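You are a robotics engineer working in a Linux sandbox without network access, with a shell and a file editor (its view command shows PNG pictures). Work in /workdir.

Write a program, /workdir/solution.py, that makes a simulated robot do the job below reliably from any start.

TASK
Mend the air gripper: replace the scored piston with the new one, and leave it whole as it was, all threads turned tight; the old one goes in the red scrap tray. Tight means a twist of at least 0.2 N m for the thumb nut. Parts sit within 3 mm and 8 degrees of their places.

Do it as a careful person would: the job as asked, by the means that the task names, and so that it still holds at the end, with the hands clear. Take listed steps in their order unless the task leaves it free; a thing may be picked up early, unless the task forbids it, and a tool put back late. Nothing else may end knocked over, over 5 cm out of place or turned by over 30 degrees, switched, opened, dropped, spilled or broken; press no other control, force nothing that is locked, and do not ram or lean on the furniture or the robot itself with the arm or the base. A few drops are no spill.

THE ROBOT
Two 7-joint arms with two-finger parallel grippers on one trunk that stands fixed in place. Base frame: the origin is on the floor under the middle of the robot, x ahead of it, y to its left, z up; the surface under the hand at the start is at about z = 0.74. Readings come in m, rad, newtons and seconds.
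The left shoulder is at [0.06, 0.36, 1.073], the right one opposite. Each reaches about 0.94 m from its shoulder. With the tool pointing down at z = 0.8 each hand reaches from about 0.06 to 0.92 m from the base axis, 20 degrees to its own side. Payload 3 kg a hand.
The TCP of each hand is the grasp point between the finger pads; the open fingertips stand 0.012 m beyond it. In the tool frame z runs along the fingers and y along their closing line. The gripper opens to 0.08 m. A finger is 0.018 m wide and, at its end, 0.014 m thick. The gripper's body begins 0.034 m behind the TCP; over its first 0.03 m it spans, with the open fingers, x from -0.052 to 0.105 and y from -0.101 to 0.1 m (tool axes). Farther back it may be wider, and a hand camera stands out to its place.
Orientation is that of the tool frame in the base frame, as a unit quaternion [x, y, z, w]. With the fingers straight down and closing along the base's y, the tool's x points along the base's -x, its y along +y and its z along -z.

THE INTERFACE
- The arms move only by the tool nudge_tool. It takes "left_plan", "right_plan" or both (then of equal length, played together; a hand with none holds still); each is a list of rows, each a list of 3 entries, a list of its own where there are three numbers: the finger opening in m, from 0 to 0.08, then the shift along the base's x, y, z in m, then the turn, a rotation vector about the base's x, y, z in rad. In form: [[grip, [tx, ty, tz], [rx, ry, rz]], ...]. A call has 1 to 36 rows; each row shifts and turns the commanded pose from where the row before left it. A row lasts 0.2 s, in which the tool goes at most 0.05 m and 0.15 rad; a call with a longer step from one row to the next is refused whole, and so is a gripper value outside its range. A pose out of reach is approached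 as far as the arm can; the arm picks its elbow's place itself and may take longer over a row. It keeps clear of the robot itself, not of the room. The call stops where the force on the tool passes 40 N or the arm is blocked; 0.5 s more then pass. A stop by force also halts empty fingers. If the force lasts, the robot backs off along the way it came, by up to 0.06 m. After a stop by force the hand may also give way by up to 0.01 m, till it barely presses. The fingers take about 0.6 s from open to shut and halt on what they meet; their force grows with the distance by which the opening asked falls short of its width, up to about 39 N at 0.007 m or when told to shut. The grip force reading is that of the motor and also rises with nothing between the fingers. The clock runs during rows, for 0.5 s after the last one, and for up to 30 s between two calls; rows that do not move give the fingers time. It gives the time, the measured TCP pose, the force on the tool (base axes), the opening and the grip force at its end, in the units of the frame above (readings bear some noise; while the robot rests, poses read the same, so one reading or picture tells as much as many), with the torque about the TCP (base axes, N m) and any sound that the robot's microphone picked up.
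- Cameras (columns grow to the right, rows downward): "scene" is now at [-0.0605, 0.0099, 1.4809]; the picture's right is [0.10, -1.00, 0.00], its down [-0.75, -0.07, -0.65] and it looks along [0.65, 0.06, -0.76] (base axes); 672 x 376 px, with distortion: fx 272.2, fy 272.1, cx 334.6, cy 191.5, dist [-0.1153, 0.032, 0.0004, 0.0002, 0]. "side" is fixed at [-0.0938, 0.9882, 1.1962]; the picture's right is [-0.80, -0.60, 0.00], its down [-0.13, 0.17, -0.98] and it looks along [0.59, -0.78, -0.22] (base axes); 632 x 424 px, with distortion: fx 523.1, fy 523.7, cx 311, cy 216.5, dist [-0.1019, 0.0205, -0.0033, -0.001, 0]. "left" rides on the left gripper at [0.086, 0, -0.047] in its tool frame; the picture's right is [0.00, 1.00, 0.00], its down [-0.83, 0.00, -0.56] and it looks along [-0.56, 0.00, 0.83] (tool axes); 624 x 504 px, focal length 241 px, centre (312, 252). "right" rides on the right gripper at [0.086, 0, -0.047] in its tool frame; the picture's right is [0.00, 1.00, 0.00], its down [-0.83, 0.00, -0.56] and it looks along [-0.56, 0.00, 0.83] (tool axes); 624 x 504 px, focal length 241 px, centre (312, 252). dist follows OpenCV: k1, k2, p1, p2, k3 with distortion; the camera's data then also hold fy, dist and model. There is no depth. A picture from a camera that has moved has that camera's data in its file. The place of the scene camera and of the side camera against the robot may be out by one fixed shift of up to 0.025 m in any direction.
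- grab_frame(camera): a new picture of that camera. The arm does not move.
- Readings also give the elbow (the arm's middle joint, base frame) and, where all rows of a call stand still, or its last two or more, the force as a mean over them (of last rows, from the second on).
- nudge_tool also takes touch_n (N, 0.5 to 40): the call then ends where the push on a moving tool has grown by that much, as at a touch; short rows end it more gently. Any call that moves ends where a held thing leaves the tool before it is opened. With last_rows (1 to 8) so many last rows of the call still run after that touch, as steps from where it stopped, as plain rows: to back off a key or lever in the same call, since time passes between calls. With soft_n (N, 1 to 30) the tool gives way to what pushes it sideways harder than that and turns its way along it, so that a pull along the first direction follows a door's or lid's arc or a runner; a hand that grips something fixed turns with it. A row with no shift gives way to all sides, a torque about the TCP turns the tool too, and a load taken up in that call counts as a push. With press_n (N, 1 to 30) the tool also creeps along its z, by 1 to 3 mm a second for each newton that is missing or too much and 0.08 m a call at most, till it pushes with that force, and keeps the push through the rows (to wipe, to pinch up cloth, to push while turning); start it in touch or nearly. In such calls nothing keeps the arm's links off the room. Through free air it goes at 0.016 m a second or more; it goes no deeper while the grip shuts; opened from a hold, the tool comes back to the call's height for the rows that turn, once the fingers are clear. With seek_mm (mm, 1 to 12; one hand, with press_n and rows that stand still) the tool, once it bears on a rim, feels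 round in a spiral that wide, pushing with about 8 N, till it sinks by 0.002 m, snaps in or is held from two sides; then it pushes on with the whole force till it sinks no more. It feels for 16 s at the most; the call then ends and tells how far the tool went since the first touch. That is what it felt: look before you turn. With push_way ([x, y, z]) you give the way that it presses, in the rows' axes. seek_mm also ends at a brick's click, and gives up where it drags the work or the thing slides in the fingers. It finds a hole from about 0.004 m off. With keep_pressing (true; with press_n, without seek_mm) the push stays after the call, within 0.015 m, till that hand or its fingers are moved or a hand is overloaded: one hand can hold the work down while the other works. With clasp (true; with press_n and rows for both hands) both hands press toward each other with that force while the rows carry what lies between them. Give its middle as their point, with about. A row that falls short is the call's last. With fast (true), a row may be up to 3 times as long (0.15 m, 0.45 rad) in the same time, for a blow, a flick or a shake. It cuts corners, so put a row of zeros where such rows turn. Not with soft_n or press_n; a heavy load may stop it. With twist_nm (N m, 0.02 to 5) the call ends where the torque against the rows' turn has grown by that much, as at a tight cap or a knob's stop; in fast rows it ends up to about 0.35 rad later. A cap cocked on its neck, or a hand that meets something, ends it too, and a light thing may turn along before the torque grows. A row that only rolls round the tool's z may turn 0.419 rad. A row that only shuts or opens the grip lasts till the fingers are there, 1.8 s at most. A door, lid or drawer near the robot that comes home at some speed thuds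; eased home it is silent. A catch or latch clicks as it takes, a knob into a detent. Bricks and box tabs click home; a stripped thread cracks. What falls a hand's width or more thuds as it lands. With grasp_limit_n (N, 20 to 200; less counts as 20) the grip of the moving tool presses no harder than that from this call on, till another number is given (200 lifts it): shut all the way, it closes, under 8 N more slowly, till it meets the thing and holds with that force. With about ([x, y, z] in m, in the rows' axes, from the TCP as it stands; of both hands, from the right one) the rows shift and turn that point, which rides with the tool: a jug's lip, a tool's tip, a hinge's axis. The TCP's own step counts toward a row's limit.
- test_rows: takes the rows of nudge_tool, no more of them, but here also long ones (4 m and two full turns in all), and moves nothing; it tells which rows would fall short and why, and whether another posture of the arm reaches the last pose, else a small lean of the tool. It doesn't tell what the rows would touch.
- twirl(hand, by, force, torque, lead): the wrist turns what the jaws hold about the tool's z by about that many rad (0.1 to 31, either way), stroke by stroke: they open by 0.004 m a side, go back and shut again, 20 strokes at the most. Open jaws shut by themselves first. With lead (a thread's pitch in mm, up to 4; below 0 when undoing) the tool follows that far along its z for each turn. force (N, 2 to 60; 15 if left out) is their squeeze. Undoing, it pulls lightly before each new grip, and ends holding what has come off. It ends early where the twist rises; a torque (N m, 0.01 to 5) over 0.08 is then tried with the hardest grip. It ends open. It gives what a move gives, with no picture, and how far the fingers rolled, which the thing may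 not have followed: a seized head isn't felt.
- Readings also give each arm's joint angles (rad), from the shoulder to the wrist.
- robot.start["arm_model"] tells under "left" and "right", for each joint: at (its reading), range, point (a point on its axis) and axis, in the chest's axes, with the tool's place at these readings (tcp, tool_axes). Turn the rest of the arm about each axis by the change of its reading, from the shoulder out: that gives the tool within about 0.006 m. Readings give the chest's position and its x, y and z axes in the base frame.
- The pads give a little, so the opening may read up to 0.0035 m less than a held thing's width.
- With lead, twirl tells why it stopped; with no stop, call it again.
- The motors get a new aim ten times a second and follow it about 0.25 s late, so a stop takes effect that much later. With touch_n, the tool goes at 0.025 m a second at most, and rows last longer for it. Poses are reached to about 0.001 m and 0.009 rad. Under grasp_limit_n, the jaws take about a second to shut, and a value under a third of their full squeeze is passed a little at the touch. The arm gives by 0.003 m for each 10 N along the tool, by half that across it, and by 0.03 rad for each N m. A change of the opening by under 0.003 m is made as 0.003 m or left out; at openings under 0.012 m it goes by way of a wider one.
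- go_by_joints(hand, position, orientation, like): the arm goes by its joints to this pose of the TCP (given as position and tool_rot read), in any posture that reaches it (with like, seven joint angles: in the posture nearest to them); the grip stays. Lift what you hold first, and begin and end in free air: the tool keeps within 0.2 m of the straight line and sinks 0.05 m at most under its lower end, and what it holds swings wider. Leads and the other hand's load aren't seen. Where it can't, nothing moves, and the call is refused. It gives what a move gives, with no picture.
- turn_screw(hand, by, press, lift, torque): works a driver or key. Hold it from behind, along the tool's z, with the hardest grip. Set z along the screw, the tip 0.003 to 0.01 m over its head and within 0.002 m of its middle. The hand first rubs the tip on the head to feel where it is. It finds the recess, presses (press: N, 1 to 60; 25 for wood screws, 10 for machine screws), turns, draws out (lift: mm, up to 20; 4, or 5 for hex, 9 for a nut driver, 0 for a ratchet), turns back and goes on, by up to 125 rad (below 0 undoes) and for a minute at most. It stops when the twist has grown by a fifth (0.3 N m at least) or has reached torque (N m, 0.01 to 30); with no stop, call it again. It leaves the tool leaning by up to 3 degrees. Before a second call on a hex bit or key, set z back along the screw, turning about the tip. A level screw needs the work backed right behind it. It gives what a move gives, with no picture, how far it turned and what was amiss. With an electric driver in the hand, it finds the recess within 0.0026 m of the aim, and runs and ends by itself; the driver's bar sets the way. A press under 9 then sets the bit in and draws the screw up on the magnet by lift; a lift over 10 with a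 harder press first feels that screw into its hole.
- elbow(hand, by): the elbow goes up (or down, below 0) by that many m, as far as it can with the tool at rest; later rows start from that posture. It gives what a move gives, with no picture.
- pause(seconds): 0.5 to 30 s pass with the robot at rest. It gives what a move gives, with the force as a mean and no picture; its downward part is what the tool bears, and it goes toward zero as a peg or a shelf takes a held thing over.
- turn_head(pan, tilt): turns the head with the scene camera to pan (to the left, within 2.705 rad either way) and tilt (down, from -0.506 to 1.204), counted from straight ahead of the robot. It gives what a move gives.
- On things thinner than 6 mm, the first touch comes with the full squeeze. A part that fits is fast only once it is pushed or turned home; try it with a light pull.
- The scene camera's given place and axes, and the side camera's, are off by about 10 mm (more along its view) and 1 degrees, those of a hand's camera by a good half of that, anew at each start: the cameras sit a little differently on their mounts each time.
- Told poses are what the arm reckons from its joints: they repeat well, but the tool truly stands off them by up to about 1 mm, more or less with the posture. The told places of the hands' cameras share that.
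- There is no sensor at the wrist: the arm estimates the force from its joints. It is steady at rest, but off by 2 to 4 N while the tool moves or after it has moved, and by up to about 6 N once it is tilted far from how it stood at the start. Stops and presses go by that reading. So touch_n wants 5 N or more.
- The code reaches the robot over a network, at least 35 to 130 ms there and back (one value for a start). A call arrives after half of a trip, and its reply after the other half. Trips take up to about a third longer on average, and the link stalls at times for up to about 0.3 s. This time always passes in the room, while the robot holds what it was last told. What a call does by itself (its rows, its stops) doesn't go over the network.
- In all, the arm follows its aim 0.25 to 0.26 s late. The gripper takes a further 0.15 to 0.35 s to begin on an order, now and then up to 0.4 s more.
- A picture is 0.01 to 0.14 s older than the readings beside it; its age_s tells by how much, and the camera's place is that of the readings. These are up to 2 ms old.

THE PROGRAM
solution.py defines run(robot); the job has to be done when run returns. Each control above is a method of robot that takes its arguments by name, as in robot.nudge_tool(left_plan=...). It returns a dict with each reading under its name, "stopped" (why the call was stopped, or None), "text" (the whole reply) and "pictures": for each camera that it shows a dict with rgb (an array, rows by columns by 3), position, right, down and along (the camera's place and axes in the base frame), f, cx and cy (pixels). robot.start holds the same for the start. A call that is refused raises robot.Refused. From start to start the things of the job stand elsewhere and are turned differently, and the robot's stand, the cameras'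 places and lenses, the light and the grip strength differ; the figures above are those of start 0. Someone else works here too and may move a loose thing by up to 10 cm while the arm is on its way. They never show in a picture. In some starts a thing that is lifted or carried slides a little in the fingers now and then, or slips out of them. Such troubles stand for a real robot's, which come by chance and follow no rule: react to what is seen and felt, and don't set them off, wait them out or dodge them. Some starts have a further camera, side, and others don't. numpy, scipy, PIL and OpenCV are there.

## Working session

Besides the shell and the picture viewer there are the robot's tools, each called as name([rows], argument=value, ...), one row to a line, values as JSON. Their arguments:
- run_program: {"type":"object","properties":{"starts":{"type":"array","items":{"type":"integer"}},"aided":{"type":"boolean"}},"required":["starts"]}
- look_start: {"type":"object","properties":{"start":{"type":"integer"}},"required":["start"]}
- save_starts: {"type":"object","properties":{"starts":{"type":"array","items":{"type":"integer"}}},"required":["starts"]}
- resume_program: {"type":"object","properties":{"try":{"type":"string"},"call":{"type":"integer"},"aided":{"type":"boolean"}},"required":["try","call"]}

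Start 0 reads:
time: 0.0
left_position: [0.4773, 0.3904, 1.1404]
left_tool_rot: [-0.001, 1.0, 0.0, 0.0]
left_contact_force: [0.0, 0.0, 0.0]
left_moment: [0.0, 0.0, 0.0]
left_finger_gap: 0.08
left_gripper_force: 0.0
left_joint angles: [-0.009, -0.44, -0.054, 2.34, -0.024, 1.241, -0.049]
left_elbow: [-0.0001, 0.364, 1.394]
right_position: [0.4069, -0.0527, 1.0857]
right_tool_rot: [-0.001, 1.0, -0.001, -0.001]
right_contact_force: [0.0, 0.0, 0.0]
right_moment: [0.0, 0.0, 0.0]
right_finger_gap: 0.08
right_gripper_force: 0.0
right_joint angles: [0.559, -0.265, 0.155, 2.32, 0.045, 1.087, 0.688]
right_elbow: [0.0501, -0.351, 1.399]
chest position: [0.0, -0.0001, 1.0731]
chest axes: [[1.0, 0.0, 0.0], [0.0, 1.0, 0.0], [0.0, 0.0, 1.0]]
head pan, tilt: [0.096, 0.859]
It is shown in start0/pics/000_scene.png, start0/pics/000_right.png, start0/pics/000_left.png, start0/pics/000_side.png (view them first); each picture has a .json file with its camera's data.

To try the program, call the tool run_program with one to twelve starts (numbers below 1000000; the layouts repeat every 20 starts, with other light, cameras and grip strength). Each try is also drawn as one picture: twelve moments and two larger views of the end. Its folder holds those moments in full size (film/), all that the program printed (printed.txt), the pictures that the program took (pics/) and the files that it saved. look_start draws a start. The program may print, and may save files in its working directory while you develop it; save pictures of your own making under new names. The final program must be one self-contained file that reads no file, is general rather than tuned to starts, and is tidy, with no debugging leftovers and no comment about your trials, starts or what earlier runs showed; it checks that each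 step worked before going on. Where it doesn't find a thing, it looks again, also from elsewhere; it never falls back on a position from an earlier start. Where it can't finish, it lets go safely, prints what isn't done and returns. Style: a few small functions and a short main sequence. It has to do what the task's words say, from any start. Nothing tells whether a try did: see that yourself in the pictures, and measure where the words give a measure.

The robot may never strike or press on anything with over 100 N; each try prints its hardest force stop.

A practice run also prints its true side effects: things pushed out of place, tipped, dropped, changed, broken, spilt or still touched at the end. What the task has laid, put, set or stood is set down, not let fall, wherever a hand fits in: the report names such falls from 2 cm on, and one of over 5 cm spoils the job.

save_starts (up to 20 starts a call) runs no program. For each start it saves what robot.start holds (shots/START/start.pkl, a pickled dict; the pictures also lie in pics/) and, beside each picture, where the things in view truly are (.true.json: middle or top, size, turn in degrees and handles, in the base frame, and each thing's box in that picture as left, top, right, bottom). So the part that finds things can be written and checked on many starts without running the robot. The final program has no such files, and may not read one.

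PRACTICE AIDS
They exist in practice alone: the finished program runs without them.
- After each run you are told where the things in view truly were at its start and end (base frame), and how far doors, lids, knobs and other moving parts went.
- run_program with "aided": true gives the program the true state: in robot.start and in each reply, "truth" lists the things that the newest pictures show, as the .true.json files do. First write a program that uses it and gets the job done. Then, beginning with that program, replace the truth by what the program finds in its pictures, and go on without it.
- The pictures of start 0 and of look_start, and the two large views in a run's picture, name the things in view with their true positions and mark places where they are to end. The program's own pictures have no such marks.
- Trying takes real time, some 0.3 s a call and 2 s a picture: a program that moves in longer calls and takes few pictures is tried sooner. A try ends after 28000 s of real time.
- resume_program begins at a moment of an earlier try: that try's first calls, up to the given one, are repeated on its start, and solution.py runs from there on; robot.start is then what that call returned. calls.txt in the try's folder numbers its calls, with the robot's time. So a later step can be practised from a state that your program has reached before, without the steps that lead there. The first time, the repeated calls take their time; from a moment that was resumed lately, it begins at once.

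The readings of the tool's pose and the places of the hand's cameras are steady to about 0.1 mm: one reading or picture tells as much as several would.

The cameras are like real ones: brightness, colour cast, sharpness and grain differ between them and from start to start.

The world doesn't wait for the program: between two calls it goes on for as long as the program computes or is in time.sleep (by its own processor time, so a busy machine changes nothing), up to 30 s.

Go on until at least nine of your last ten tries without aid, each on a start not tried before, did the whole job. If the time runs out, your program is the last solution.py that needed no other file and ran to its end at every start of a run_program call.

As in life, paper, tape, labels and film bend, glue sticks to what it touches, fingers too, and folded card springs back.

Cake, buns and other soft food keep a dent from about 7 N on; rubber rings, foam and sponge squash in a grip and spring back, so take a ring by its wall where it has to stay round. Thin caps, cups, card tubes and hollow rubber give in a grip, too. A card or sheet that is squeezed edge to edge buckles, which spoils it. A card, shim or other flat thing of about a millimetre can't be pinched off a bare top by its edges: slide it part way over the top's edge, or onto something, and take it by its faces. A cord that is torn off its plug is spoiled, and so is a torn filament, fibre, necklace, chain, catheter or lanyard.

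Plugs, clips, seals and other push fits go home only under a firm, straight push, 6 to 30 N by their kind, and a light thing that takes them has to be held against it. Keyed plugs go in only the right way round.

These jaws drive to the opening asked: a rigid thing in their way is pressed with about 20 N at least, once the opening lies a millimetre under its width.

```bash
cd /workdir; ls -laR . | head -60; cat start0/pics/*.json; nproc; free -g
```

```text
.:
total 16
drwxr-xr-x  4 agent agent 4096 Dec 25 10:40 .
drwxr-xr-x 22 root  root  4096 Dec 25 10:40 ..
drwxr-xr-x  2 agent agent 4096 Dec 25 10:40 pics
drwxr-xr-x  3 agent agent 4096 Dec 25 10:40 start0

./pics:
total 8
drwxr-xr-x 2 agent agent 4096 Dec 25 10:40 .
drwxr-xr-x 4 agent agent 4096 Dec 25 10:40 ..

./start0:
total 12
drwxr-xr-x 3 agent agent 4096 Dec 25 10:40 .
drwxr-xr-x 4 agent agent 4096 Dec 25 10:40 ..
drwxr-xr-x 2 agent agent 4096 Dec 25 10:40 pics

./start0/pics:
total 1576
drwxr-xr-x 2 agent agent   4096 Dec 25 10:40 .
drwxr-xr-x 3 agent agent   4096 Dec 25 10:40 ..
-rw-r--r-- 1 agent agent    194 Jan  1  1970 000_left.json
-rw-r--r-- 1 agent agent 416047 Jan  1  1970 000_left.png
-rw-r--r-- 1 agent agent    196 Jan  1  1970 000_right.json
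-rw-r--r-- 1 agent agent 370637 Jan  1  1970 000_right.png
-rw-r--r-- 1 agent agent    274 Jan  1  1970 000_scene.json
-rw-r--r-- 1 agent agent 388411 Jan  1  1970 000_scene.png
-rw-r--r-- 1 agent agent    279 Jan  1  1970 000_side.json
-rw-r--r-- 1 agent agent 407504 Jan  1  1970 000_side.png
{"position": [0.3903, 0.3894, 1.1877], "right": [-0.0013, 1.0, 0.0016], "down": [0.8269, 0.0002, 0.5624], "along": [0.5624, 0.002, -0.8269], "f": 240.9, "cx": 312.0, "cy": 252.0, "age_s": 0.016}{"position": [0.322, -0.0531, 1.1355], "right": [-0.0006, 1.0, -0.0002], "down": [0.8277, 0.0007, 0.5613], "along": [0.5613, 0.0002, -0.8277], "f": 240.9, "cx": 312.0, "cy": 252.0, "age_s": 0.022}{"position": [-0.0605, 0.0099, 1.4809], "right": [0.0953, -0.9954, 0.0], "down": [-0.7531, -0.0721, -0.654], "along": [0.651, 0.0623, -0.7565], "f": 272.2, "cx": 334.6, "cy": 191.5, "fy": 272.1, "dist": [-0.1153, 0.032, 0.0004, 0.0002, 0], "model": "radial", "age_s": 0.035}{"position": [-0.0938, 0.9882, 1.1962], "right": [-0.7972, -0.6038, 0.0], "down": [-0.1302, 0.1719, -0.9765], "along": [0.5896, -0.7784, -0.2156], "f": 523.1, "cx": 311.0, "cy": 216.5, "fy": 523.7, "dist": [-0.1019, 0.0205, -0.0033, -0.001, 0], "model": "radial", "age_s": 0.032}2
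               total        used        free      shared  buff/cache   available
Mem:               3           0           3           0           0           3
Swap:              0           0           0
```

View /workdir/start0/pics/000_scene.png

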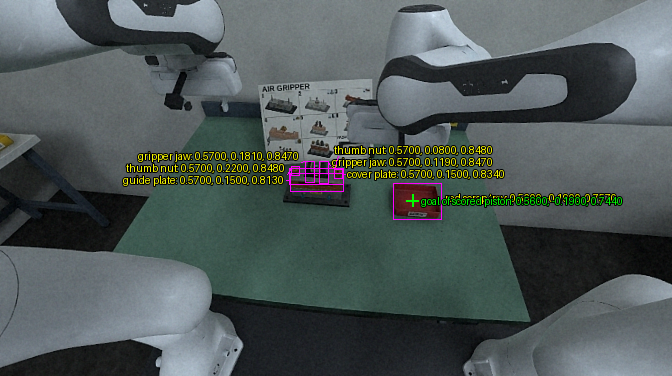

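View /workdir/start0/pics/000_right.png

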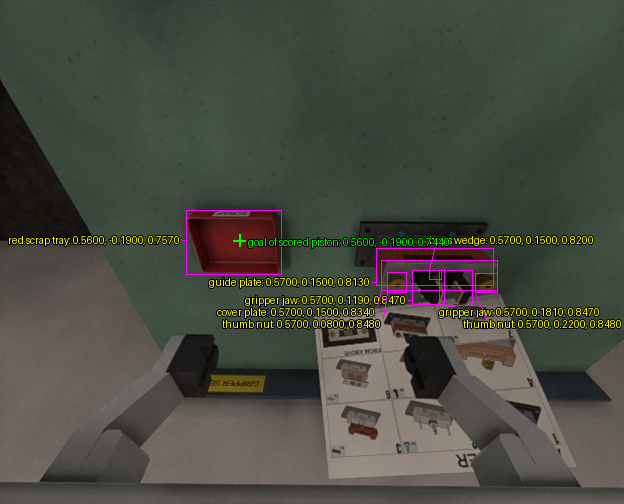

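View /workdir/start0/pics/000_left.png

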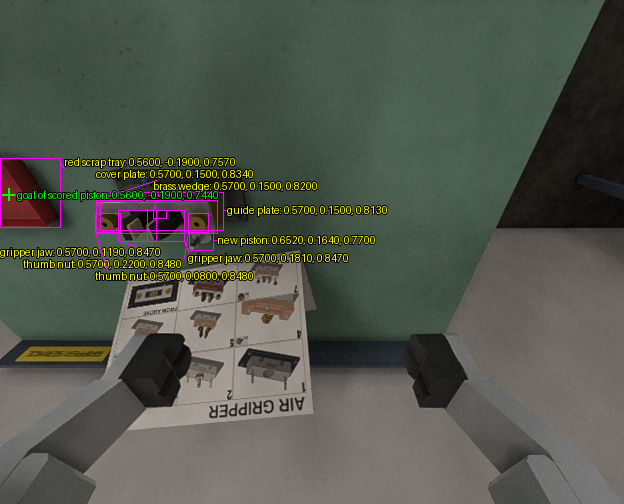

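View /workdir/start0/pics/000_side.png

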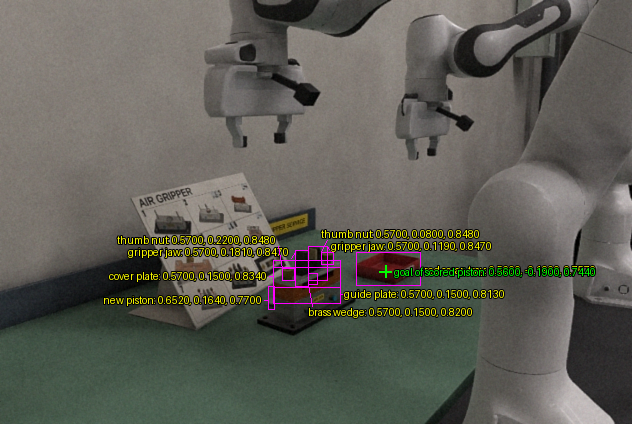

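save_starts(starts=[0,1,2,3,4,5,6,7,8,9,10,11,12,13,14,15,16,17,18,19])

```text
shots/0: start.pkl, pics/000_scene.true.json, pics/000_right.true.json, pics/000_left.true.json, pics/000_side.true.json
shots/1: start.pkl, pics/000_scene.true.json, pics/000_right.true.json, pics/000_left.true.json, pics/000_side.true.json
shots/2: start.pkl, pics/000_scene.true.json, pics/000_right.true.json, pics/000_left.true.json, pics/000_side.true.json
shots/3: start.pkl, pics/000_scene.true.json, pics/000_right.true.json, pics/000_left.true.json, pics/000_side.true.json
shots/4: start.pkl, pics/000_scene.true.json, pics/000_right.true.json, pics/000_left.true.json, pics/000_side.true.json
shots/5: start.pkl, pics/000_scene.true.json, pics/000_right.true.json, pics/000_left.true.json, pics/000_side.true.json
shots/6: start.pkl, pics/000_scene.true.json, pics/000_right.true.json, pics/000_left.true.json, pics/000_side.true.json
shots/7: start.pkl, pics/000_scene.true.json, pics/000_right.true.json, pics/000_left.true.json, pics/000_side.true.json
shots/8: start.pkl, pics/000_scene.true.json, pics/000_right.true.json, pics/000_left.true.json, pics/000_side.true.json
shots/9: start.pkl, pics/000_scene.true.json, pics/000_right.true.json, pics/000_left.true.json, pics/000_side.true.json
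shots/10: start.pkl, pics/000_scene.true.json, pics/000_right.true.json, pics/000_left.true.json, pics/000_side.true.json
shots/11: start.pkl, pics/000_scene.true.json, pics/000_right.true.json, pics/000_left.true.json, pics/000_side.true.json
shots/12: start.pkl, pics/000_scene.true.json, pics/000_right.true.json, pics/000_left.true.json, pics/000_side.true.json
shots/13: start.pkl, pics/000_scene.true.json, pics/000_right.true.json, pics/000_left.true.json, pics/000_side.true.json
shots/14: start.pkl, pics/000_scene.true.json, pics/000_right.true.json, pics/000_left.true.json, pics/000_side.true.json
shots/15: start.pkl, pics/000_scene.true.json, pics/000_right.true.json, pics/000_left.true.json, pics/000_side.true.json
shots/16: start.pkl, pics/000_scene.true.json, pics/000_right.true.json, pics/000_left.true.json, pics/000_side.true.json
shots/17: start.pkl, pics/000_scene.true.json, pics/000_right.true.json, pics/000_left.true.json, pics/000_side.true.json
shots/18: start.pkl, pics/000_scene.true.json, pics/000_right.true.json, pics/000_left.true.json, pics/000_side.true.json
shots/19: start.pkl, pics/000_scene.true.json, pics/000_right.true.json, pics/000_left.true.json, pics/000_side.true.json
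```

```bash
cd /workdir; ls -R shots/0; cat shots/0/pics/000_right.true.json; python3 -c "
import pickle
d=pickle.load(open('shots/0/start.pkl','rb'))
for k,v in d.items():
    if k=='pictures':
        for c,p in v.items(): print(c,{a:(b if a!='rgb' else b.shape) for a,b in p.items()})
    else: print(k,repr(v))
"; python3 -V; python3 -c "import cv2,scipy,numpy;print(cv2.__version__,scipy.__version__,numpy.__version__)"; pip list 2>/dev/null
```

```text
shots/0:
pics
start.pkl

shots/0/pics:
000_left.json
000_left.png
000_left.true.json
000_right.json
000_right.png
000_right.true.json
000_scene.json
000_scene.png
000_scene.true.json
000_side.json
000_side.png
000_side.true.json
{"time_s": 0.0, "things": [{"name": "new piston", "centre": [0.652, 0.164, 0.77], "size": [0.04, 0.04, 0.06], "yaw": 118.0, "tilt": 0, "foot_top_z": [0.74, 0.8]}, {"name": "guide plate", "centre": [0.57, 0.15, 0.813], "size": [0.17, 0.054, 0.034], "yaw": -90.0, "tilt": 0, "foot_top_z": [0.796, 0.83], "box": [376, 248, 493, 285]}, {"name": "brass wedge", "centre": [0.57, 0.15, 0.82], "size": [0.036, 0.024, 0.017], "yaw": -90.0, "tilt": 0, "foot_top_z": [0.811, 0.828], "box": [429, 270, 441, 279]}, {"name": "gripper jaw", "centre": [0.57, 0.119, 0.847], "size": [0.039, 0.024, 0.078], "yaw": -90.0, "tilt": 0, "foot_top_z": [0.808, 0.886], "box": [412, 270, 444, 304]}, {"name": "gripper jaw", "centre": [0.57, 0.181, 0.847], "size": [0.039, 0.024, 0.078], "yaw": 90.0, "tilt": 0, "foot_top_z": [0.808, 0.886], "box": [439, 270, 472, 305]}, {"name": "cover plate", "centre": [0.57, 0.15, 0.834], "size": [0.17, 0.054, 0.008], "yaw": -90.0, "tilt": 0, "foot_top_z": [0.83, 0.838], "box": [381, 260, 497, 290]}, {"name": "thumb nut", "centre": [0.57, 0.22, 0.848], "size": [0.026, 0.026, 0.021], "yaw": -90.0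, "tilt": 0, "foot_top_z": [0.838, 0.859], "box": [475, 273, 497, 292]}, {"name": "thumb nut", "centre": [0.57, 0.08, 0.848], "size": [0.026, 0.026, 0.021], "yaw": -90.0, "tilt": 0, "foot_top_z": [0.838, 0.859], "box": [387, 272, 406, 292]}, {"name": "scrap", "top": [0.56, -0.19, 0.744], "size": [0.144, 0.114], "yaw": -90.0}, {"name": "red scrap tray", "centre": [0.56, -0.19, 0.757], "size": [0.15, 0.12, 0.035], "yaw": -90.0, "tilt": 0, "foot_top_z": [0.74, 0.775], "box": [186, 210, 281, 274]}]}stopped None
text 'time: 0.0\nleft_position: [0.4773, 0.3904, 1.1404]\nleft_tool_rot: [-0.001, 1.0, 0.0, 0.0]\nleft_contact_force: [0.0, 0.0, 0.0]\nleft_moment: [0.0, 0.0, 0.0]\nleft_finger_gap: 0.08\nleft_gripper_force: 0.0\nleft_joint angles: [-0.009, -0.44, -0.054, 2.34, -0.024, 1.241, -0.049]\nleft_elbow: [-0.0001, 0.364, 1.394]\nright_position: [0.4069, -0.0527, 1.0857]\nright_tool_rot: [-0.001, 1.0, -0.001, -0.001]\nright_contact_force: [0.0, 0.0, 0.0]\nright_moment: [0.0, 0.0, 0.0]\nright_finger_gap: 0.08\nright_gripper_force: 0.0\nright_joint angles: [0.559, -0.265, 0.155, 2.32, 0.045, 1.087, 0.688]\nright_elbow: [0.0501, -0.351, 1.399]\nchest position: [0.0, -0.0001, 1.0731]\nchest axes: [[1.0, 0.0, 0.0], [0.0, 1.0, 0.0], [0.0, 0.0, 1.0]]\nhead pan, tilt: [0.096, 0.859]'
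time 0.0
left_position [0.4773, 0.3904, 1.1404]
left_tool_rot [-0.001, 1.0, 0.0, 0.0]
left_contact_force [0.0, 0.0, 0.0]
left_moment [0.0, 0.0, 0.0]
left_finger_gap 0.08
left_gripper_force 0.0
left_joint angles [-0.009, -0.44, -0.054, 2.34, -0.024, 1.241, -0.049]
left_elbow [-0.0001, 0.364, 1.394]
right_position [0.4069, -0.0527, 1.0857]
right_tool_rot [-0.001, 1.0, -0.001, -0.001]
right_contact_force [0.0, 0.0, 0.0]
right_moment [0.0, 0.0, 0.0]
right_finger_gap 0.08
right_gripper_force 0.0
right_joint angles [0.559, -0.265, 0.155, 2.32, 0.045, 1.087, 0.688]
right_elbow [0.0501, -0.351, 1.399]
chest position [0.0, -0.0001, 1.0731]
chest axes [[1.0, 0.0, 0.0], [0.0, 1.0, 0.0], [0.0, 0.0, 1.0]]
head pan, tilt [0.096, 0.859]
scene {'position': array([-0.0605,  0.0099,  1.4809]), 'right': array([ 0.0953, -0.9954,  0.    ]), 'down': array([-0.7531, -0.0721, -0.654 ]), 'along': array([ 0.651 ,  0.0623, -0.7565]), 'f': 272.2, 'cx': 334.6, 'cy': 191.5, 'fy': 272.1, 'dist': array([-0.1153,  0.032 ,  0.0004,  0.0002,  0.    ]), 'model': 'radial', 'age_s': 0.035, 'rgb': (376, 672, 3)}
right {'position': array([ 0.322 , -0.0531,  1.1355]), 'right': array([-6.e-04,  1.e+00, -2.e-04]), 'down': array([8.277e-01, 7.000e-04, 5.613e-01]), 'along': array([ 5.613e-01,  2.000e-04, -8.277e-01]), 'f': 240.9, 'cx': 312.0, 'cy': 252.0, 'age_s': 0.022, 'rgb': (504, 624, 3)}
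left {'position': array([0.3903, 0.3894, 1.1877]), 'right': array([-0.0013,  1.    ,  0.0016]), 'down': array([8.269e-01, 2.000e-04, 5.624e-01]), 'along': array([ 0.5624,  0.002 , -0.8269]), 'f': 240.9, 'cx': 312.0, 'cy': 252.0, 'age_s': 0.016, 'rgb': (504, 624, 3)}
side {'position': array([-0.0938,  0.9882,  1.1962]), 'right': array([-0.7972, -0.6038,  0.    ]), 'down': array([-0.1302,  0.1719, -0.9765]), 'along': array([ 0.5896, -0.7784, -0.2156]), 'f': 523.1, 'cx': 311.0, 'cy': 216.5, 'fy': 523.7, 'dist': array([-0.1019,  0.0205, -0.0033, -0.001 ,  0.    ]), 'model': 'radial', 'age_s': 0.032, 'rgb': (424, 632, 3)}
arm_model {'left': {'at': [-0.00942, -0.44017, -0.0548, 2.34049, -0.02513, 1.24041, -0.04957], 'range': [[-2.86234, 2.86234], [-1.72788, 1.72788], [-2.86234, 2.86234], [0.10472, 3.03687], [-2.86234, 2.86234], [-0.57596, 3.12414], [-3.64774, 2.07694]], 'point': [[0.06, 0.36, 0.0], [0.06, 0.36, 0.0], [-0.0746, 0.3587, 0.2859], [-0.0002, 0.364, 0.321], [0.3892, 0.3859, 0.2746], [0.3892, 0.3859, 0.2746], [0.4771, 0.3904, 0.1676]], 'axis': [[0.0, 0.0, -1.0], [-0.0094, 1.0, 0.0], [0.4261, 0.004, -0.9047], [-0.059, 0.998, -0.0234], [-0.9448, -0.0482, 0.3241], [-0.0509, 0.9987, 0.0004], [-0.0003, -0.0004, 1.0]], 'slides': [False, False, False, False, False, False, False], 'tcp': [0.4772, 0.3904, 0.0676], 'tool_axes': [[-1.0, -0.0014, -0.0003], [-0.0014, 1.0, 0.0004], [0.0003, 0.0004, -1.0]]}, 'right': {'at': [0.55903, -0.26564, 0.15603, 2.31954, 0.04573, 1.08664, 0.68714], 'range': [[-2.86234, 2.86234], [-1.72788, 1.72788], [-2.86234, 2.86234], [0.10472, 3.03687], [-2.86234, 2.86234], [-0.57596, 3.12414], [-3.64774, 2.07694]], 'point': [[0.06, -0.36, 0.0], [0.06, -0.36, 0.0], [-0.0103, -0.404, 0.3049], [0.0496, -0.3514, 0.3263], [0.3392, -0.1084, 0.2199], [0.3392, -0.1084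, 0.2199], [0.407, -0.0526, 0.1127]], 'axis': [[0.0, 0.0, 1.0], [-0.5303, 0.8478, 0.0], [-0.2225, -0.1392, 0.9649], [-0.651, 0.7579, -0.0408], [0.6831, 0.5616, -0.4669], [-0.6352, 0.7723, -0.0003], [-0.0011, -0.0013, -1.0]], 'slides': [False, False, False, False, False, False, False], 'tcp': [0.4069, -0.0527, 0.0127], 'tool_axes': [[-1.0, -0.0011, 0.0011], [-0.0011, 1.0, -0.0013], [-0.0011, -0.0013, -1.0]]}}
Python 3.13.15
4.12.0 1.16.1 2.3.5
```

```bash
cd /workdir; python3 -c "
import json,glob
for s in range(20):
    seen={}
    for f in sorted(glob.glob(f'shots/{s}/pics/*.true.json')):
        d=json.load(open(f))
        L=d if isinstance(d,list) else d.get('things',d)
        for t in L:
            k=(t['name'],tuple(t.get('middle',t.get('top'))))
            seen[k]=t
    print('==',s)
    for k,t in sorted(seen.items()):
        print('  ',{a:b for a,b in t.items() if a!='box'})
" | head -150
```

```text
Traceback (most recent call last):
  File "<string>", line 9, in <module>
    k=(t['name'],tuple(t.get('middle',t.get('top'))))
                 ~~~~~^^^^^^^^^^^^^^^^^^^^^^^^^^^^^^
TypeError: 'NoneType' object is not iterable
```

```bash
cd /workdir; python3 -c "
import json,glob,pickle
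for s in range(20):
    seen={}
    for f in sorted(glob.glob(f'shots/{s}/pics/*.true.json')):
        d=json.load(open(f))
        for t in d['things']:
            k=(t['name'],tuple(t.get('centre',t.get('top'))))
            seen[k]=t
    d=pickle.load(open(f'shots/{s}/start.pkl','rb'))
    print('==',s,list(d['pictures']),d['left_position'],d['right_position'],d['head pan, tilt'],d['chest position'])
    for k,t in sorted(seen.items()):
        print('  ',k[0],k[1],t['size'],t['yaw'],t.get('foot_top_z'))
"
```

```text
== 0 ['scene', 'right', 'left', 'side'] [0.4773, 0.3904, 1.1404] [0.4069, -0.0527, 1.0857] [0.096, 0.859] [0.0, -0.0001, 1.0731]
   brass wedge (0.57, 0.15, 0.82) [0.036, 0.024, 0.017] -90.0 [0.811, 0.828]
   cover plate (0.57, 0.15, 0.834) [0.17, 0.054, 0.008] -90.0 [0.83, 0.838]
   gripper jaw (0.57, 0.119, 0.847) [0.039, 0.024, 0.078] -90.0 [0.808, 0.886]
   gripper jaw (0.57, 0.181, 0.847) [0.039, 0.024, 0.078] 90.0 [0.808, 0.886]
   guide plate (0.57, 0.15, 0.813) [0.17, 0.054, 0.034] -90.0 [0.796, 0.83]
   new piston (0.652, 0.164, 0.77) [0.04, 0.04, 0.06] 118.0 [0.74, 0.8]
   red scrap tray (0.56, -0.19, 0.757) [0.15, 0.12, 0.035] -90.0 [0.74, 0.775]
   scrap (0.56, -0.19, 0.744) [0.144, 0.114] -90.0 None
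   thumb nut (0.57, 0.08, 0.848) [0.026, 0.026, 0.021] -90.0 [0.838, 0.859]
   thumb nut (0.57, 0.22, 0.848) [0.026, 0.026, 0.021] -90.0 [0.838, 0.859]
== 1 ['scene', 'right', 'left', 'side'] [0.4971, 0.255, 1.0916] [0.5128, -0.1051, 1.0843] [0.016, 0.803] [0.0, -0.0, 1.073]
   brass wedge (0.62, 0.1, 0.82) [0.036, 0.024, 0.017] -90.0 [0.811, 0.828]
   cover plate (0.62, 0.1, 0.834) [0.17, 0.054, 0.008] -90.0 [0.83, 0.838]
   gripper jaw (0.62, 0.069, 0.847) [0.039, 0.024, 0.078] -90.0 [0.808, 0.886]
   gripper jaw (0.62, 0.13, 0.847) [0.039, 0.024, 0.078] 90.0 [0.808, 0.886]
   guide plate (0.62, 0.1, 0.813) [0.17, 0.054, 0.034] -90.0 [0.796, 0.83]
   new piston (0.608, 0.26, 0.77) [0.04, 0.04, 0.06] -168.0 [0.74, 0.8]
   red scrap tray (0.61, -0.24, 0.757) [0.15, 0.12, 0.035] -90.0 [0.74, 0.775]
   scrap (0.61, -0.24, 0.744) [0.144, 0.114] -90.0 None
   thumb nut (0.62, 0.03, 0.848) [0.026, 0.026, 0.021] -90.0 [0.838, 0.859]
   thumb nut (0.62, 0.17, 0.848) [0.026, 0.026, 0.021] -90.0 [0.838, 0.859]
== 2 ['scene', 'right', 'left', 'side'] [0.4892, 0.2535, 1.0367] [0.6737, -0.1333, 1.0859] [-0.012, 0.815] [0.0, -0.0, 1.073]
   brass wedge (0.67, 0.15, 0.82) [0.036, 0.024, 0.017] -90.0 [0.811, 0.828]
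   cover plate (0.67, 0.15, 0.834) [0.17, 0.054, 0.008] -90.0 [0.83, 0.838]
   gripper jaw (0.67, 0.119, 0.847) [0.039, 0.024, 0.078] -90.0 [0.808, 0.886]
   gripper jaw (0.67, 0.18, 0.847) [0.039, 0.024, 0.078] 90.0 [0.808, 0.886]
   guide plate (0.67, 0.15, 0.813) [0.17, 0.054, 0.034] -90.0 [0.796, 0.83]
   new piston (0.527, 0.127, 0.77) [0.04, 0.04, 0.06] -173.0 [0.74, 0.8]
   red scrap tray (0.66, -0.19, 0.757) [0.15, 0.12, 0.035] -90.0 [0.74, 0.775]
   scrap (0.66, -0.19, 0.744) [0.144, 0.114] -90.0 None
   thumb nut (0.67, 0.08, 0.848) [0.026, 0.026, 0.021] -90.0 [0.838, 0.859]
   thumb nut (0.67, 0.22, 0.848) [0.026, 0.026, 0.021] -90.0 [0.838, 0.859]
== 3 ['scene', 'right', 'left', 'side'] [0.4488, 0.2875, 1.1231] [0.6166, -0.1056, 1.1304] [0.016, 0.86] [-0.0, 0.0, 1.0731]
   brass wedge (0.57, 0.15, 0.82) [0.036, 0.024, 0.017] -90.0 [0.811, 0.828]
   cover plate (0.57, 0.15, 0.834) [0.17, 0.054, 0.008] -90.0 [0.83, 0.838]
   gripper jaw (0.57, 0.119, 0.847) [0.039, 0.024, 0.078] -90.0 [0.808, 0.886]
   gripper jaw (0.57, 0.18, 0.847) [0.039, 0.024, 0.078] 90.0 [0.808, 0.886]
   guide plate (0.57, 0.15, 0.813) [0.17, 0.054, 0.034] -90.0 [0.796, 0.83]
   new piston (0.436, 0.134, 0.77) [0.04, 0.04, 0.06] 161.0 [0.74, 0.8]
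   red scrap tray (0.56, -0.19, 0.757) [0.15, 0.12, 0.035] -90.0 [0.74, 0.775]
   scrap (0.56, -0.19, 0.744) [0.144, 0.114] -90.0 None
   thumb nut (0.57, 0.08, 0.848) [0.026, 0.026, 0.021] -90.0 [0.838, 0.859]
   thumb nut (0.57, 0.22, 0.848) [0.026, 0.026, 0.021] -90.0 [0.838, 0.859]
== 4 ['scene', 'right', 'left', 'side'] [0.459, 0.275, 1.055] [0.4078, -0.0465, 1.1055] [0.079, 0.791] [-0.0, -0.0001, 1.073]
   brass wedge (0.67, 0.15, 0.82) [0.036, 0.024, 0.017] -90.0 [0.811, 0.828]
   cover plate (0.67, 0.15, 0.834) [0.17, 0.054, 0.008] -90.0 [0.83, 0.838]
   gripper jaw (0.67, 0.119, 0.847) [0.039, 0.024, 0.078] -90.0 [0.808, 0.886]
   gripper jaw (0.67, 0.18, 0.847) [0.039, 0.024, 0.078] 90.0 [0.808, 0.886]
   guide plate (0.67, 0.15, 0.813) [0.17, 0.054, 0.034] -90.0 [0.796, 0.83]
   new piston (0.571, 0.425, 0.77) [0.04, 0.04, 0.06] 139.0 [0.74, 0.8]
   scrap (0.66, -0.19, 0.744) [0.144, 0.114] -90.0 None
   thumb nut (0.67, 0.08, 0.848) [0.026, 0.026, 0.021] -90.0 [0.838, 0.859]
   thumb nut (0.67, 0.22, 0.848) [0.026, 0.026, 0.021] -90.0 [0.838, 0.859]
== 5 ['scene', 'right', 'left', 'side'] [0.506, 0.1586, 1.141] [0.4903, -0.2406, 1.0645] [-0.124, 0.803] [0.0002, -0.0, 1.073]
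   brass wedge (0.62, 0.0, 0.82) [0.036, 0.024, 0.017] -90.0 [0.811, 0.828]
   cover plate (0.62, 0.0, 0.834) [0.17, 0.054, 0.008] -90.0 [0.83, 0.838]
   gripper jaw (0.62, -0.031, 0.847) [0.039, 0.024, 0.078] -90.0 [0.808, 0.886]
   gripper jaw (0.62, 0.03, 0.847) [0.039, 0.024, 0.078] 90.0 [0.808, 0.886]
   guide plate (0.62, 0.0, 0.813) [0.17, 0.054, 0.034] -90.0 [0.796, 0.83]
   new piston (0.617, 0.152, 0.77) [0.04, 0.04, 0.06] -157.0 [0.74, 0.8]
   red scrap tray (0.61, -0.34, 0.757) [0.15, 0.12, 0.035] -90.0 [0.74, 0.775]
   scrap (0.61, -0.34, 0.744) [0.144, 0.114] -90.0 None
   thumb nut (0.62, -0.07, 0.848) [0.026, 0.026, 0.021] -90.0 [0.838, 0.859]
   thumb nut (0.62, 0.07, 0.848) [0.026, 0.026, 0.021] -90.0 [0.838, 0.859]
== 6 ['scene', 'right', 'left', 'side'] [0.508, 0.1614, 1.082] [0.4618, -0.2855, 1.1436] [-0.201, 0.859] [0.0001, -0.0, 1.0731]
   brass wedge (0.62, -0.05, 0.82) [0.036, 0.024, 0.017] -90.0 [0.811, 0.828]
   cover plate (0.62, -0.05, 0.834) [0.17, 0.054, 0.008] -90.0 [0.83, 0.838]
   gripper jaw (0.62, -0.081, 0.847) [0.039, 0.024, 0.078] -90.0 [0.808, 0.886]
   gripper jaw (0.62, -0.019, 0.847) [0.039, 0.024, 0.078] 90.0 [0.808, 0.886]
   guide plate (0.62, -0.05, 0.813) [0.17, 0.054, 0.034] -90.0 [0.796, 0.83]
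   leaflet (0.787, -0.041, 0.873) [0.42, 0.193, 0.265] -87.0 [0.74, 1.005]
   new piston (0.439, 0.031, 0.77) [0.04, 0.04, 0.06] -68.0 [0.74, 0.8]
   red scrap tray (0.61, -0.39, 0.757) [0.15, 0.12, 0.035] -90.0 [0.74, 0.775]
   scrap (0.61, -0.39, 0.744) [0.144, 0.114] -90.0 None
   thumb nut (0.62, -0.12, 0.848) [0.026, 0.026, 0.021] -90.0 [0.838, 0.859]
   thumb nut (0.62, 0.02, 0.848) [0.026, 0.026, 0.021] -90.0 [0.838, 0.859]
== 7 ['scene', 'right', 'left', 'side'] [0.5893, 0.3131, 1.0662] [0.5073, -0.1588, 1.0954] [-0.016, 0.843] [-0.0001, 0.0, 1.0729]
   brass wedge (0.62, 0.05, 0.82) [0.036, 0.024, 0.017] -90.0 [0.811, 0.828]
   cover plate (0.62, 0.05, 0.834) [0.17, 0.054, 0.008] -90.0 [0.83, 0.838]
   gripper jaw (0.62, 0.019, 0.847) [0.039, 0.024, 0.078] -90.0 [0.808, 0.886]
   gripper jaw (0.62, 0.08, 0.847) [0.039, 0.024, 0.078] 90.0 [0.808, 0.886]
   guide plate (0.62, 0.05, 0.813) [0.17, 0.054, 0.034] -90.0 [0.796, 0.83]
   leaflet (0.907, 0.174, 0.873) [0.42, 0.193, 0.265] -79.0 [0.74, 1.005]
   new piston (0.475, 0.202, 0.77) [0.04, 0.04, 0.06] -138.0 [0.74, 0.8]
   red scrap tray (0.61, -0.29, 0.757) [0.15, 0.12, 0.035] -90.0 [0.74, 0.775]
   scrap (0.61, -0.29, 0.744) [0.144, 0.114] -90.0 None
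   thumb nut (0.62, -0.02, 0.848) [0.026, 0.026, 0.021] -90.0 [0.838, 0.859]
   thumb nut (0.62, 0.12, 0.848) [0.026, 0.026, 0.021] -90.0 [0.838, 0.859]
== 8 ['scene', 'right', 'left', 'side'] [0.6439, 0.2052, 1.1378] [0.6135, -0.3159, 1.1261] [-0.052, 0.925] [0.0, 0.0001, 1.0729]
   brass wedge (0.57, 0.0, 0.82) [0.036, 0.024, 0.017] -90.0 [0.811, 0.828]
   cover plate (0.57, 0.0, 0.834) [0.17, 0.054, 0.008] -90.0 [0.83, 0.838]
   gripper jaw (0.57, -0.031, 0.847) [0.039, 0.024, 0.078] -90.0 [0.808, 0.886]
   gripper jaw (0.57, 0.03, 0.847) [0.039, 0.024, 0.078] 90.0 [0.808, 0.886]
   guide plate (0.57, 0.0, 0.813) [0.17, 0.054, 0.034] -90.0 [0.796, 0.83]
   leaflet (0.809, 0.095, 0.873) [0.42, 0.193, 0.265] -74.0 [0.74, 1.005]
   new piston (0.31, 0.248, 0.77) [0.04, 0.04, 0.06] 90.0 [0.74, 0.8]
   red scrap tray (0.56, -0.34, 0.757) [0.15, 0.12, 0.035] -90.0 [0.74, 0.775]
   scrap (0.56, -0.34, 0.744) [0.144, 0.114] -90.0 None
   thumb nut (0.57, -0.07, 0.848) [0.026, 0.026, 0.021] -90.0 [0.838, 0.859]
   thumb nut (0.57, 0.07, 0.848) [0.026, 0.026, 0.021] -90.0 [0.838, 0.859]
== 9 ['scene', 'right', 'left', 'side'] [0.6108, 0.3039, 1.0907] [0.5064, -0.2475, 1.0964] [-0.199, 0.918] [-0.0, -0.0, 1.0729]
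   brass wedge (0.57, 0.05, 0.82) [0.036, 0.024, 0.017] -90.0 [0.811, 0.828]
   cover plate (0.57, 0.05, 0.834) [0.17, 0.054, 0.008] -90.0 [0.83, 0.838]
   gripper jaw (0.57, 0.019, 0.847) [0.039, 0.024, 0.078] -90.0 [0.808, 0.886]
   gripper jaw (0.57, 0.08, 0.847) [0.039, 0.024, 0.078] 90.0 [0.808, 0.886]
   guide plate (0.57, 0.05, 0.813) [0.17, 0.054, 0.034] -90.0 [0.796, 0.83]
   leaflet (0.811, 0.14, 0.873) [0.42, 0.193, 0.265] -78.0 [0.74, 1.005]
   new piston (0.408, 0.084, 0.77) [0.04, 0.04, 0.06] -4.0 [0.74, 0.8]
   red scrap tray (0.56, -0.29, 0.757) [0.15, 0.12, 0.035] -90.0 [0.74, 0.775]
   scrap (0.56, -0.29, 0.744) [0.144, 0.114] -90.0 None
   thumb nut (0.57, -0.02, 0.848) [0.026, 0.026, 0.021] -90.0 [0.838, 0.859]
   thumb nut (0.57, 0.12, 0.848) [0.026, 0.026, 0.021] -90.0 [0.838, 0.859]
== 10 ['scene', 'right', 'left', 'side'] [0.5156, 0.3122, 1.1164] [0.5208, -0.1132, 1.1131] [-0.01, 0.864] [-0.0, 0.0, 1.0729]
   brass wedge (0.57, 0.1, 0.82) [0.036, 0.024, 0.017] -90.0 [0.811, 0.828]
   cover plate (0.57, 0.1, 0.834) [0.17, 0.054, 0.008] -90.0 [0.83, 0.838]
   gripper jaw (0.57, 0.069, 0.847) [0.039, 0.024, 0.078] -90.0 [0.808, 0.886]
   gripper jaw (0.57, 0.13, 0.847) [0.039, 0.024, 0.078] 90.0 [0.808, 0.886]
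   guide plate (0.57, 0.1, 0.813) [0.17, 0.054, 0.034] -90.0 [0.796, 0.83]
   new piston (0.572, 0.385, 0.77) [0.04, 0.04, 0.06] -122.0 [0.74, 0.8]
   red scrap tray (0.56, -0.24, 0.757) [0.15, 0.12, 0.035] -90.0 [0.74, 0.775]
   scrap (0.56, -0.24, 0.744) [0.144, 0.114] -90.0 None
   thumb nut (0.57, 0.03, 0.848) [0.026, 0.026, 0.021] -90.0 [0.838, 0.859]
   thumb nut (0.57, 0.17, 0.848) [0.026, 0.026, 0.021] -90.0 [0.838, 0.859]
== 11 ['scene', 'right', 'left', 'side'] [0.502, 0.2725, 1.0756] [0.6571, -0.2378, 1.0716] [-0.105, 0.857] [0.0, -0.0, 1.0731]
   brass wedge (0.57, 0.05, 0.82) [0.036, 0.024, 0.017] -90.0 [0.811, 0.828]
   cover plate (0.57, 0.05, 0.834) [0.17, 0.054, 0.008] -90.0 [0.83, 0.838]
   gripper jaw (0.57, 0.019, 0.847) [0.039, 0.024, 0.078] -90.0 [0.808, 0.886]
   gripper jaw (0.57, 0.08, 0.847) [0.039, 0.024, 0.078] 90.0 [0.808, 0.886]
   guide plate (0.57, 0.05, 0.813) [0.17, 0.054, 0.034] -90.0 [0.796, 0.83]
   leaflet (0.86, 0.032, 0.873) [0.42, 0.193, 0.265] -105.0 [0.74, 1.005]
   new piston (0.512, 0.195, 0.77) [0.04, 0.04, 0.06] -114.0 [0.74, 0.8]
   red scrap tray (0.56, -0.29, 0.757) [0.15, 0.12, 0.035] -90.0 [0.74, 0.775]
   scrap (0.56, -0.29, 0.744) [0.144, 0.114] -90.0 None
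   thumb nut (0.57, -0.02, 0.848) [0.026, 0.026, 0.021] -90.0 [0.838, 0.859]
   thumb nut (0.57, 0.12, 0.848) [0.026, 0.026, 0.021] -90.0 [0.838, 0.859]
== 12 ['scene', 'right', 'left', 'side'] [0.5236, 0.2772, 1.081] [0.5635, -0.1784, 1.1205] [-0.051, 0.799] [-0.0001, 0.0002, 1.073]
   brass wedge (0.62, 0.1, 0.82) [0.036, 0.024, 0.017] -90.0 [0.811, 0.828]
   cover plate (0.62, 0.1, 0.834) [0.17, 0.054, 0.008] -90.0 [0.83, 0.838]
   gripper jaw (0.62, 0.069, 0.847) [0.039, 0.024, 0.078] -90.0 [0.808, 0.886]
   gripper jaw (0.62, 0.13, 0.847) [0.039, 0.024, 0.078] 90.0 [0.808, 0.886]
   guide plate (0.62, 0.1, 0.813) [0.17, 0.054, 0.034] -90.0 [0.796, 0.83]
   new piston (0.625, 0.257, 0.77) [0.04, 0.04, 0.06] -164.0 [0.74, 0.8]
   red scrap tray (0.61, -0.24, 0.757) [0.15, 0.12, 0.035] -90.0 [0.74, 0.775]
   scrap (0.61, -0.24, 0.744) [0.144, 0.114] -90.0 None
   thumb nut (0.62, 0.03, 0.848) [0.026, 0.026, 0.021] -90.0 [0.838, 0.859]
   thumb nut (0.62, 0.17, 0.848) [0.026, 0.026, 0.021] -90.0 [0.838, 0.859]
== 13 ['scene', 'right', 'left', 'side'] [0.4592, 0.3242, 1.1439] [0.5493, -0.1076, 1.1409] [0.021, 0.813] [-0.0002, 0.0, 1.073]
   brass wedge (0.62, 0.1, 0.82) [0.036, 0.024, 0.017] -90.0 [0.811, 0.828]
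   cover plate (0.62, 0.1, 0.834) [0.17, 0.054, 0.008] -90.0 [0.83, 0.838]
   gripper jaw (0.62, 0.069, 0.847) [0.039, 0.024, 0.078] -90.0 [0.808, 0.886]
   gripper jaw (0.62, 0.131, 0.847) [0.039, 0.024, 0.078] 90.0 [0.808, 0.886]
   guide plate (0.62, 0.1, 0.813) [0.17, 0.054, 0.034] -90.0 [0.796, 0.83]
   new piston (0.544, 0.221, 0.77) [0.04, 0.04, 0.06] -11.0 [0.74, 0.8]
   red scrap tray (0.61, -0.24, 0.757) [0.15, 0.12, 0.035] -90.0 [0.74, 0.775]
   scrap (0.61, -0.24, 0.744) [0.144, 0.114] -90.0 None
   thumb nut (0.62, 0.03, 0.848) [0.026, 0.026, 0.021] -90.0 [0.838, 0.859]
   thumb nut (0.62, 0.17, 0.848) [0.026, 0.026, 0.021] -90.0 [0.838, 0.859]
== 14 ['scene', 'right', 'left', 'side'] [0.4993, 0.2893, 1.0664] [0.5061, -0.1531, 1.1115] [0.094, 0.845] [-0.0001, 0.0, 1.0731]
   brass wedge (0.57, 0.15, 0.82) [0.036, 0.024, 0.017] -90.0 [0.811, 0.828]
   cover plate (0.57, 0.15, 0.834) [0.17, 0.054, 0.008] -90.0 [0.83, 0.838]
   gripper jaw (0.57, 0.119, 0.847) [0.039, 0.024, 0.078] -90.0 [0.808, 0.886]
   gripper jaw (0.57, 0.18, 0.847) [0.039, 0.024, 0.078] 90.0 [0.808, 0.886]
   guide plate (0.57, 0.15, 0.813) [0.17, 0.054, 0.034] -90.0 [0.796, 0.83]
   new piston (0.667, 0.109, 0.77) [0.04, 0.04, 0.06] -148.0 [0.74, 0.8]
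   red scrap tray (0.56, -0.19, 0.757) [0.15, 0.12, 0.035] -90.0 [0.74, 0.775]
   scrap (0.56, -0.19, 0.744) [0.144, 0.114] -90.0 None
   thumb nut (0.57, 0.08, 0.848) [0.026, 0.026, 0.021] -90.0 [0.838, 0.859]
   thumb nut (0.57, 0.22, 0.848) [0.026, 0.026, 0.021] -90.0 [0.838, 0.859]
== 15 ['scene', 'right', 'left', 'side'] [0.6021, 0.2795, 1.0412] [0.5753, -0.2036, 1.1257] [-0.021, 0.883] [-0.0001, 0.0, 1.0731]
   brass wedge (0.57, 0.05, 0.82) [0.036, 0.024, 0.017] -90.0 [0.811, 0.828]
   cover plate (0.57, 0.05, 0.834) [0.17, 0.054, 0.008] -90.0 [0.83, 0.838]
   gripper jaw (0.57, 0.019, 0.847) [0.039, 0.024, 0.078] -90.0 [0.808, 0.886]
   gripper jaw (0.57, 0.08, 0.847) [0.039, 0.024, 0.078] 90.0 [0.808, 0.886]
   guide plate (0.57, 0.05, 0.813) [0.17, 0.054, 0.034] -90.0 [0.796, 0.83]
   leaflet (0.781, 0.136, 0.873) [0.42, 0.193, 0.265] -106.0 [0.74, 1.005]
   new piston (0.422, 0.058, 0.77) [0.04, 0.04, 0.06] 113.0 [0.74, 0.8]
   red scrap tray (0.56, -0.29, 0.757) [0.15, 0.12, 0.035] -90.0 [0.74, 0.775]
   scrap (0.56, -0.29, 0.744) [0.144, 0.114] -90.0 None
   thumb nut (0.57, -0.02, 0.848) [0.026, 0.026, 0.021] -90.0 [0.838, 0.859]
   thumb nut (0.57, 0.12, 0.848) [0.026, 0.026, 0.021] -90.0 [0.838, 0.859]
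== 16 ['scene', 'right', 'left', 'side'] [0.4403, 0.2767, 1.0593] [0.5491, -0.114, 1.1132] [-0.035, 0.841] [0.0001, -0.0002, 1.0729]
   brass wedge (0.62, 0.1, 0.82) [0.036, 0.024, 0.017] -90.0 [0.811, 0.828]
   cover plate (0.62, 0.1, 0.834) [0.17, 0.054, 0.008] -90.0 [0.83, 0.838]
   gripper jaw (0.62, 0.069, 0.847) [0.039, 0.024, 0.078] -90.0 [0.808, 0.886]
   gripper jaw (0.62, 0.131, 0.847) [0.039, 0.024, 0.078] 90.0 [0.808, 0.886]
   guide plate (0.62, 0.1, 0.813) [0.17, 0.054, 0.034] -90.0 [0.796, 0.83]
   new piston (0.563, 0.367, 0.77) [0.04, 0.04, 0.06] 85.0 [0.74, 0.8]
   red scrap tray (0.61, -0.24, 0.757) [0.15, 0.12, 0.035] -90.0 [0.74, 0.775]
   scrap (0.61, -0.24, 0.744) [0.144, 0.114] -90.0 None
   thumb nut (0.62, 0.03, 0.848) [0.026, 0.026, 0.021] -90.0 [0.838, 0.859]
   thumb nut (0.62, 0.17, 0.848) [0.026, 0.026, 0.021] -90.0 [0.838, 0.859]
== 17 ['scene', 'right', 'left', 'side'] [0.4977, 0.1429, 1.0565] [0.4607, -0.2635, 1.101] [-0.365, 0.944] [-0.0, -0.0, 1.0728]
   brass wedge (0.57, -0.05, 0.82) [0.036, 0.024, 0.017] -90.0 [0.811, 0.828]
   cover plate (0.57, -0.05, 0.834) [0.17, 0.054, 0.008] -90.0 [0.83, 0.838]
   gripper jaw (0.57, -0.081, 0.847) [0.039, 0.024, 0.078] -90.0 [0.808, 0.886]
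   gripper jaw (0.57, -0.019, 0.847) [0.039, 0.024, 0.078] 90.0 [0.808, 0.886]
   guide plate (0.57, -0.05, 0.813) [0.17, 0.054, 0.034] -90.0 [0.796, 0.83]
   leaflet (0.748, -0.051, 0.873) [0.42, 0.193, 0.265] -95.0 [0.74, 1.005]
   new piston (0.387, 0.052, 0.77) [0.04, 0.04, 0.06] -118.0 [0.74, 0.8]
   red scrap tray (0.56, -0.39, 0.757) [0.15, 0.12, 0.035] -90.0 [0.74, 0.775]
   scrap (0.56, -0.39, 0.744) [0.144, 0.114] -90.0 None
   thumb nut (0.57, -0.12, 0.848) [0.026, 0.026, 0.021] -90.0 [0.838, 0.859]
   thumb nut (0.57, 0.02, 0.848) [0.026, 0.026, 0.021] -90.0 [0.838, 0.859]
== 18 ['scene', 'right', 'left', 'side'] [0.4798, 0.2281, 1.1014] [0.5733, -0.2374, 1.0941] [-0.164, 0.86] [0.0002, 0.0, 1.0728]
   brass wedge (0.62, 0.0, 0.82) [0.036, 0.024, 0.017] -90.0 [0.811, 0.828]
   cover plate (0.62, 0.0, 0.834) [0.17, 0.054, 0.008] -90.0 [0.83, 0.838]
   gripper jaw (0.62, -0.031, 0.847) [0.039, 0.024, 0.078] -90.0 [0.808, 0.886]
   gripper jaw (0.62, 0.03, 0.847) [0.039, 0.024, 0.078] 90.0 [0.808, 0.886]
   guide plate (0.62, 0.0, 0.813) [0.17, 0.054, 0.034] -90.0 [0.796, 0.83]
   new piston (0.58, 0.241, 0.77) [0.04, 0.04, 0.06] -80.0 [0.74, 0.8]
   red scrap tray (0.61, -0.34, 0.757) [0.15, 0.12, 0.035] -90.0 [0.74, 0.775]
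   scrap (0.61, -0.34, 0.744) [0.144, 0.114] -90.0 None
   thumb nut (0.62, -0.07, 0.848) [0.026, 0.026, 0.021] -90.0 [0.838, 0.859]
   thumb nut (0.62, 0.07, 0.848) [0.026, 0.026, 0.021] -90.0 [0.838, 0.859]
== 19 ['scene', 'right', 'left', 'side'] [0.4999, 0.2191, 1.1187] [0.6628, -0.1638, 1.0969] [-0.07, 0.822] [0.0, 0.0, 1.073]
   brass wedge (0.57, 0.05, 0.82) [0.036, 0.024, 0.017] -90.0 [0.811, 0.828]
   cover plate (0.57, 0.05, 0.834) [0.17, 0.054, 0.008] -90.0 [0.83, 0.838]
   gripper jaw (0.57, 0.019, 0.847) [0.039, 0.024, 0.078] -90.0 [0.808, 0.886]
   gripper jaw (0.57, 0.08, 0.847) [0.039, 0.024, 0.078] 90.0 [0.808, 0.886]
   guide plate (0.57, 0.05, 0.813) [0.17, 0.054, 0.034] -90.0 [0.796, 0.83]
   leaflet (0.868, -0.028, 0.873) [0.42, 0.193, 0.265] -89.0 [0.74, 1.005]
   new piston (0.633, 0.198, 0.77) [0.04, 0.04, 0.06] 156.0 [0.74, 0.8]
   red scrap tray (0.56, -0.29, 0.757) [0.15, 0.12, 0.035] -90.0 [0.74, 0.775]
   scrap (0.56, -0.29, 0.744) [0.144, 0.114] -90.0 None
   thumb nut (0.57, -0.02, 0.848) [0.026, 0.026, 0.021] -90.0 [0.838, 0.859]
   thumb nut (0.57, 0.12, 0.848) [0.026, 0.026, 0.021] -90.0 [0.838, 0.859]
```

```bash
cd /workdir; mkdir -p v; cat > mont.py <<'E'
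import sys,cv2,numpy as np
def mont(files,out,cols=2,scale=1.0,crop=None):
    ims=[cv2.imread(f) if isinstance(f,str) else f for f in files]
    if crop: ims=[i[crop[1]:crop[3],crop[0]:crop[2]] for i in ims]
    ims=[cv2.resize(i,None,fx=scale,fy=scale,interpolation=cv2.INTER_CUBIC if scale>1 else cv2.INTER_AREA) for i in ims]
    h=max(i.shape[0] for i in ims);w=max(i.shape[1] for i in ims)
    rows=(len(ims)+cols-1)//cols
    M=np.zeros((rows*h,cols*w,3),np.uint8)
    for k,i in enumerate(ims):
        M[k//cols*h:k//cols*h+i.shape[0],k%cols*w:k%cols*w+i.shape[1]]=i
    cv2.imwrite(out,M)
if __name__=='__main__':
    mont(sys.argv[4:],sys.argv[1],int(sys.argv[2]),float(sys.argv[3]))
E
python3 mont.py v/a.png 4 0.7 $(for i in $(seq 0 19); do echo shots/$i/pics/000_scene.png; done)
python3 -c "
from mont import *
mont(['shots/0/pics/000_side.png'],'v/b.png',1,4,(90,160,440,350))
"
```

```text
(no output)
```

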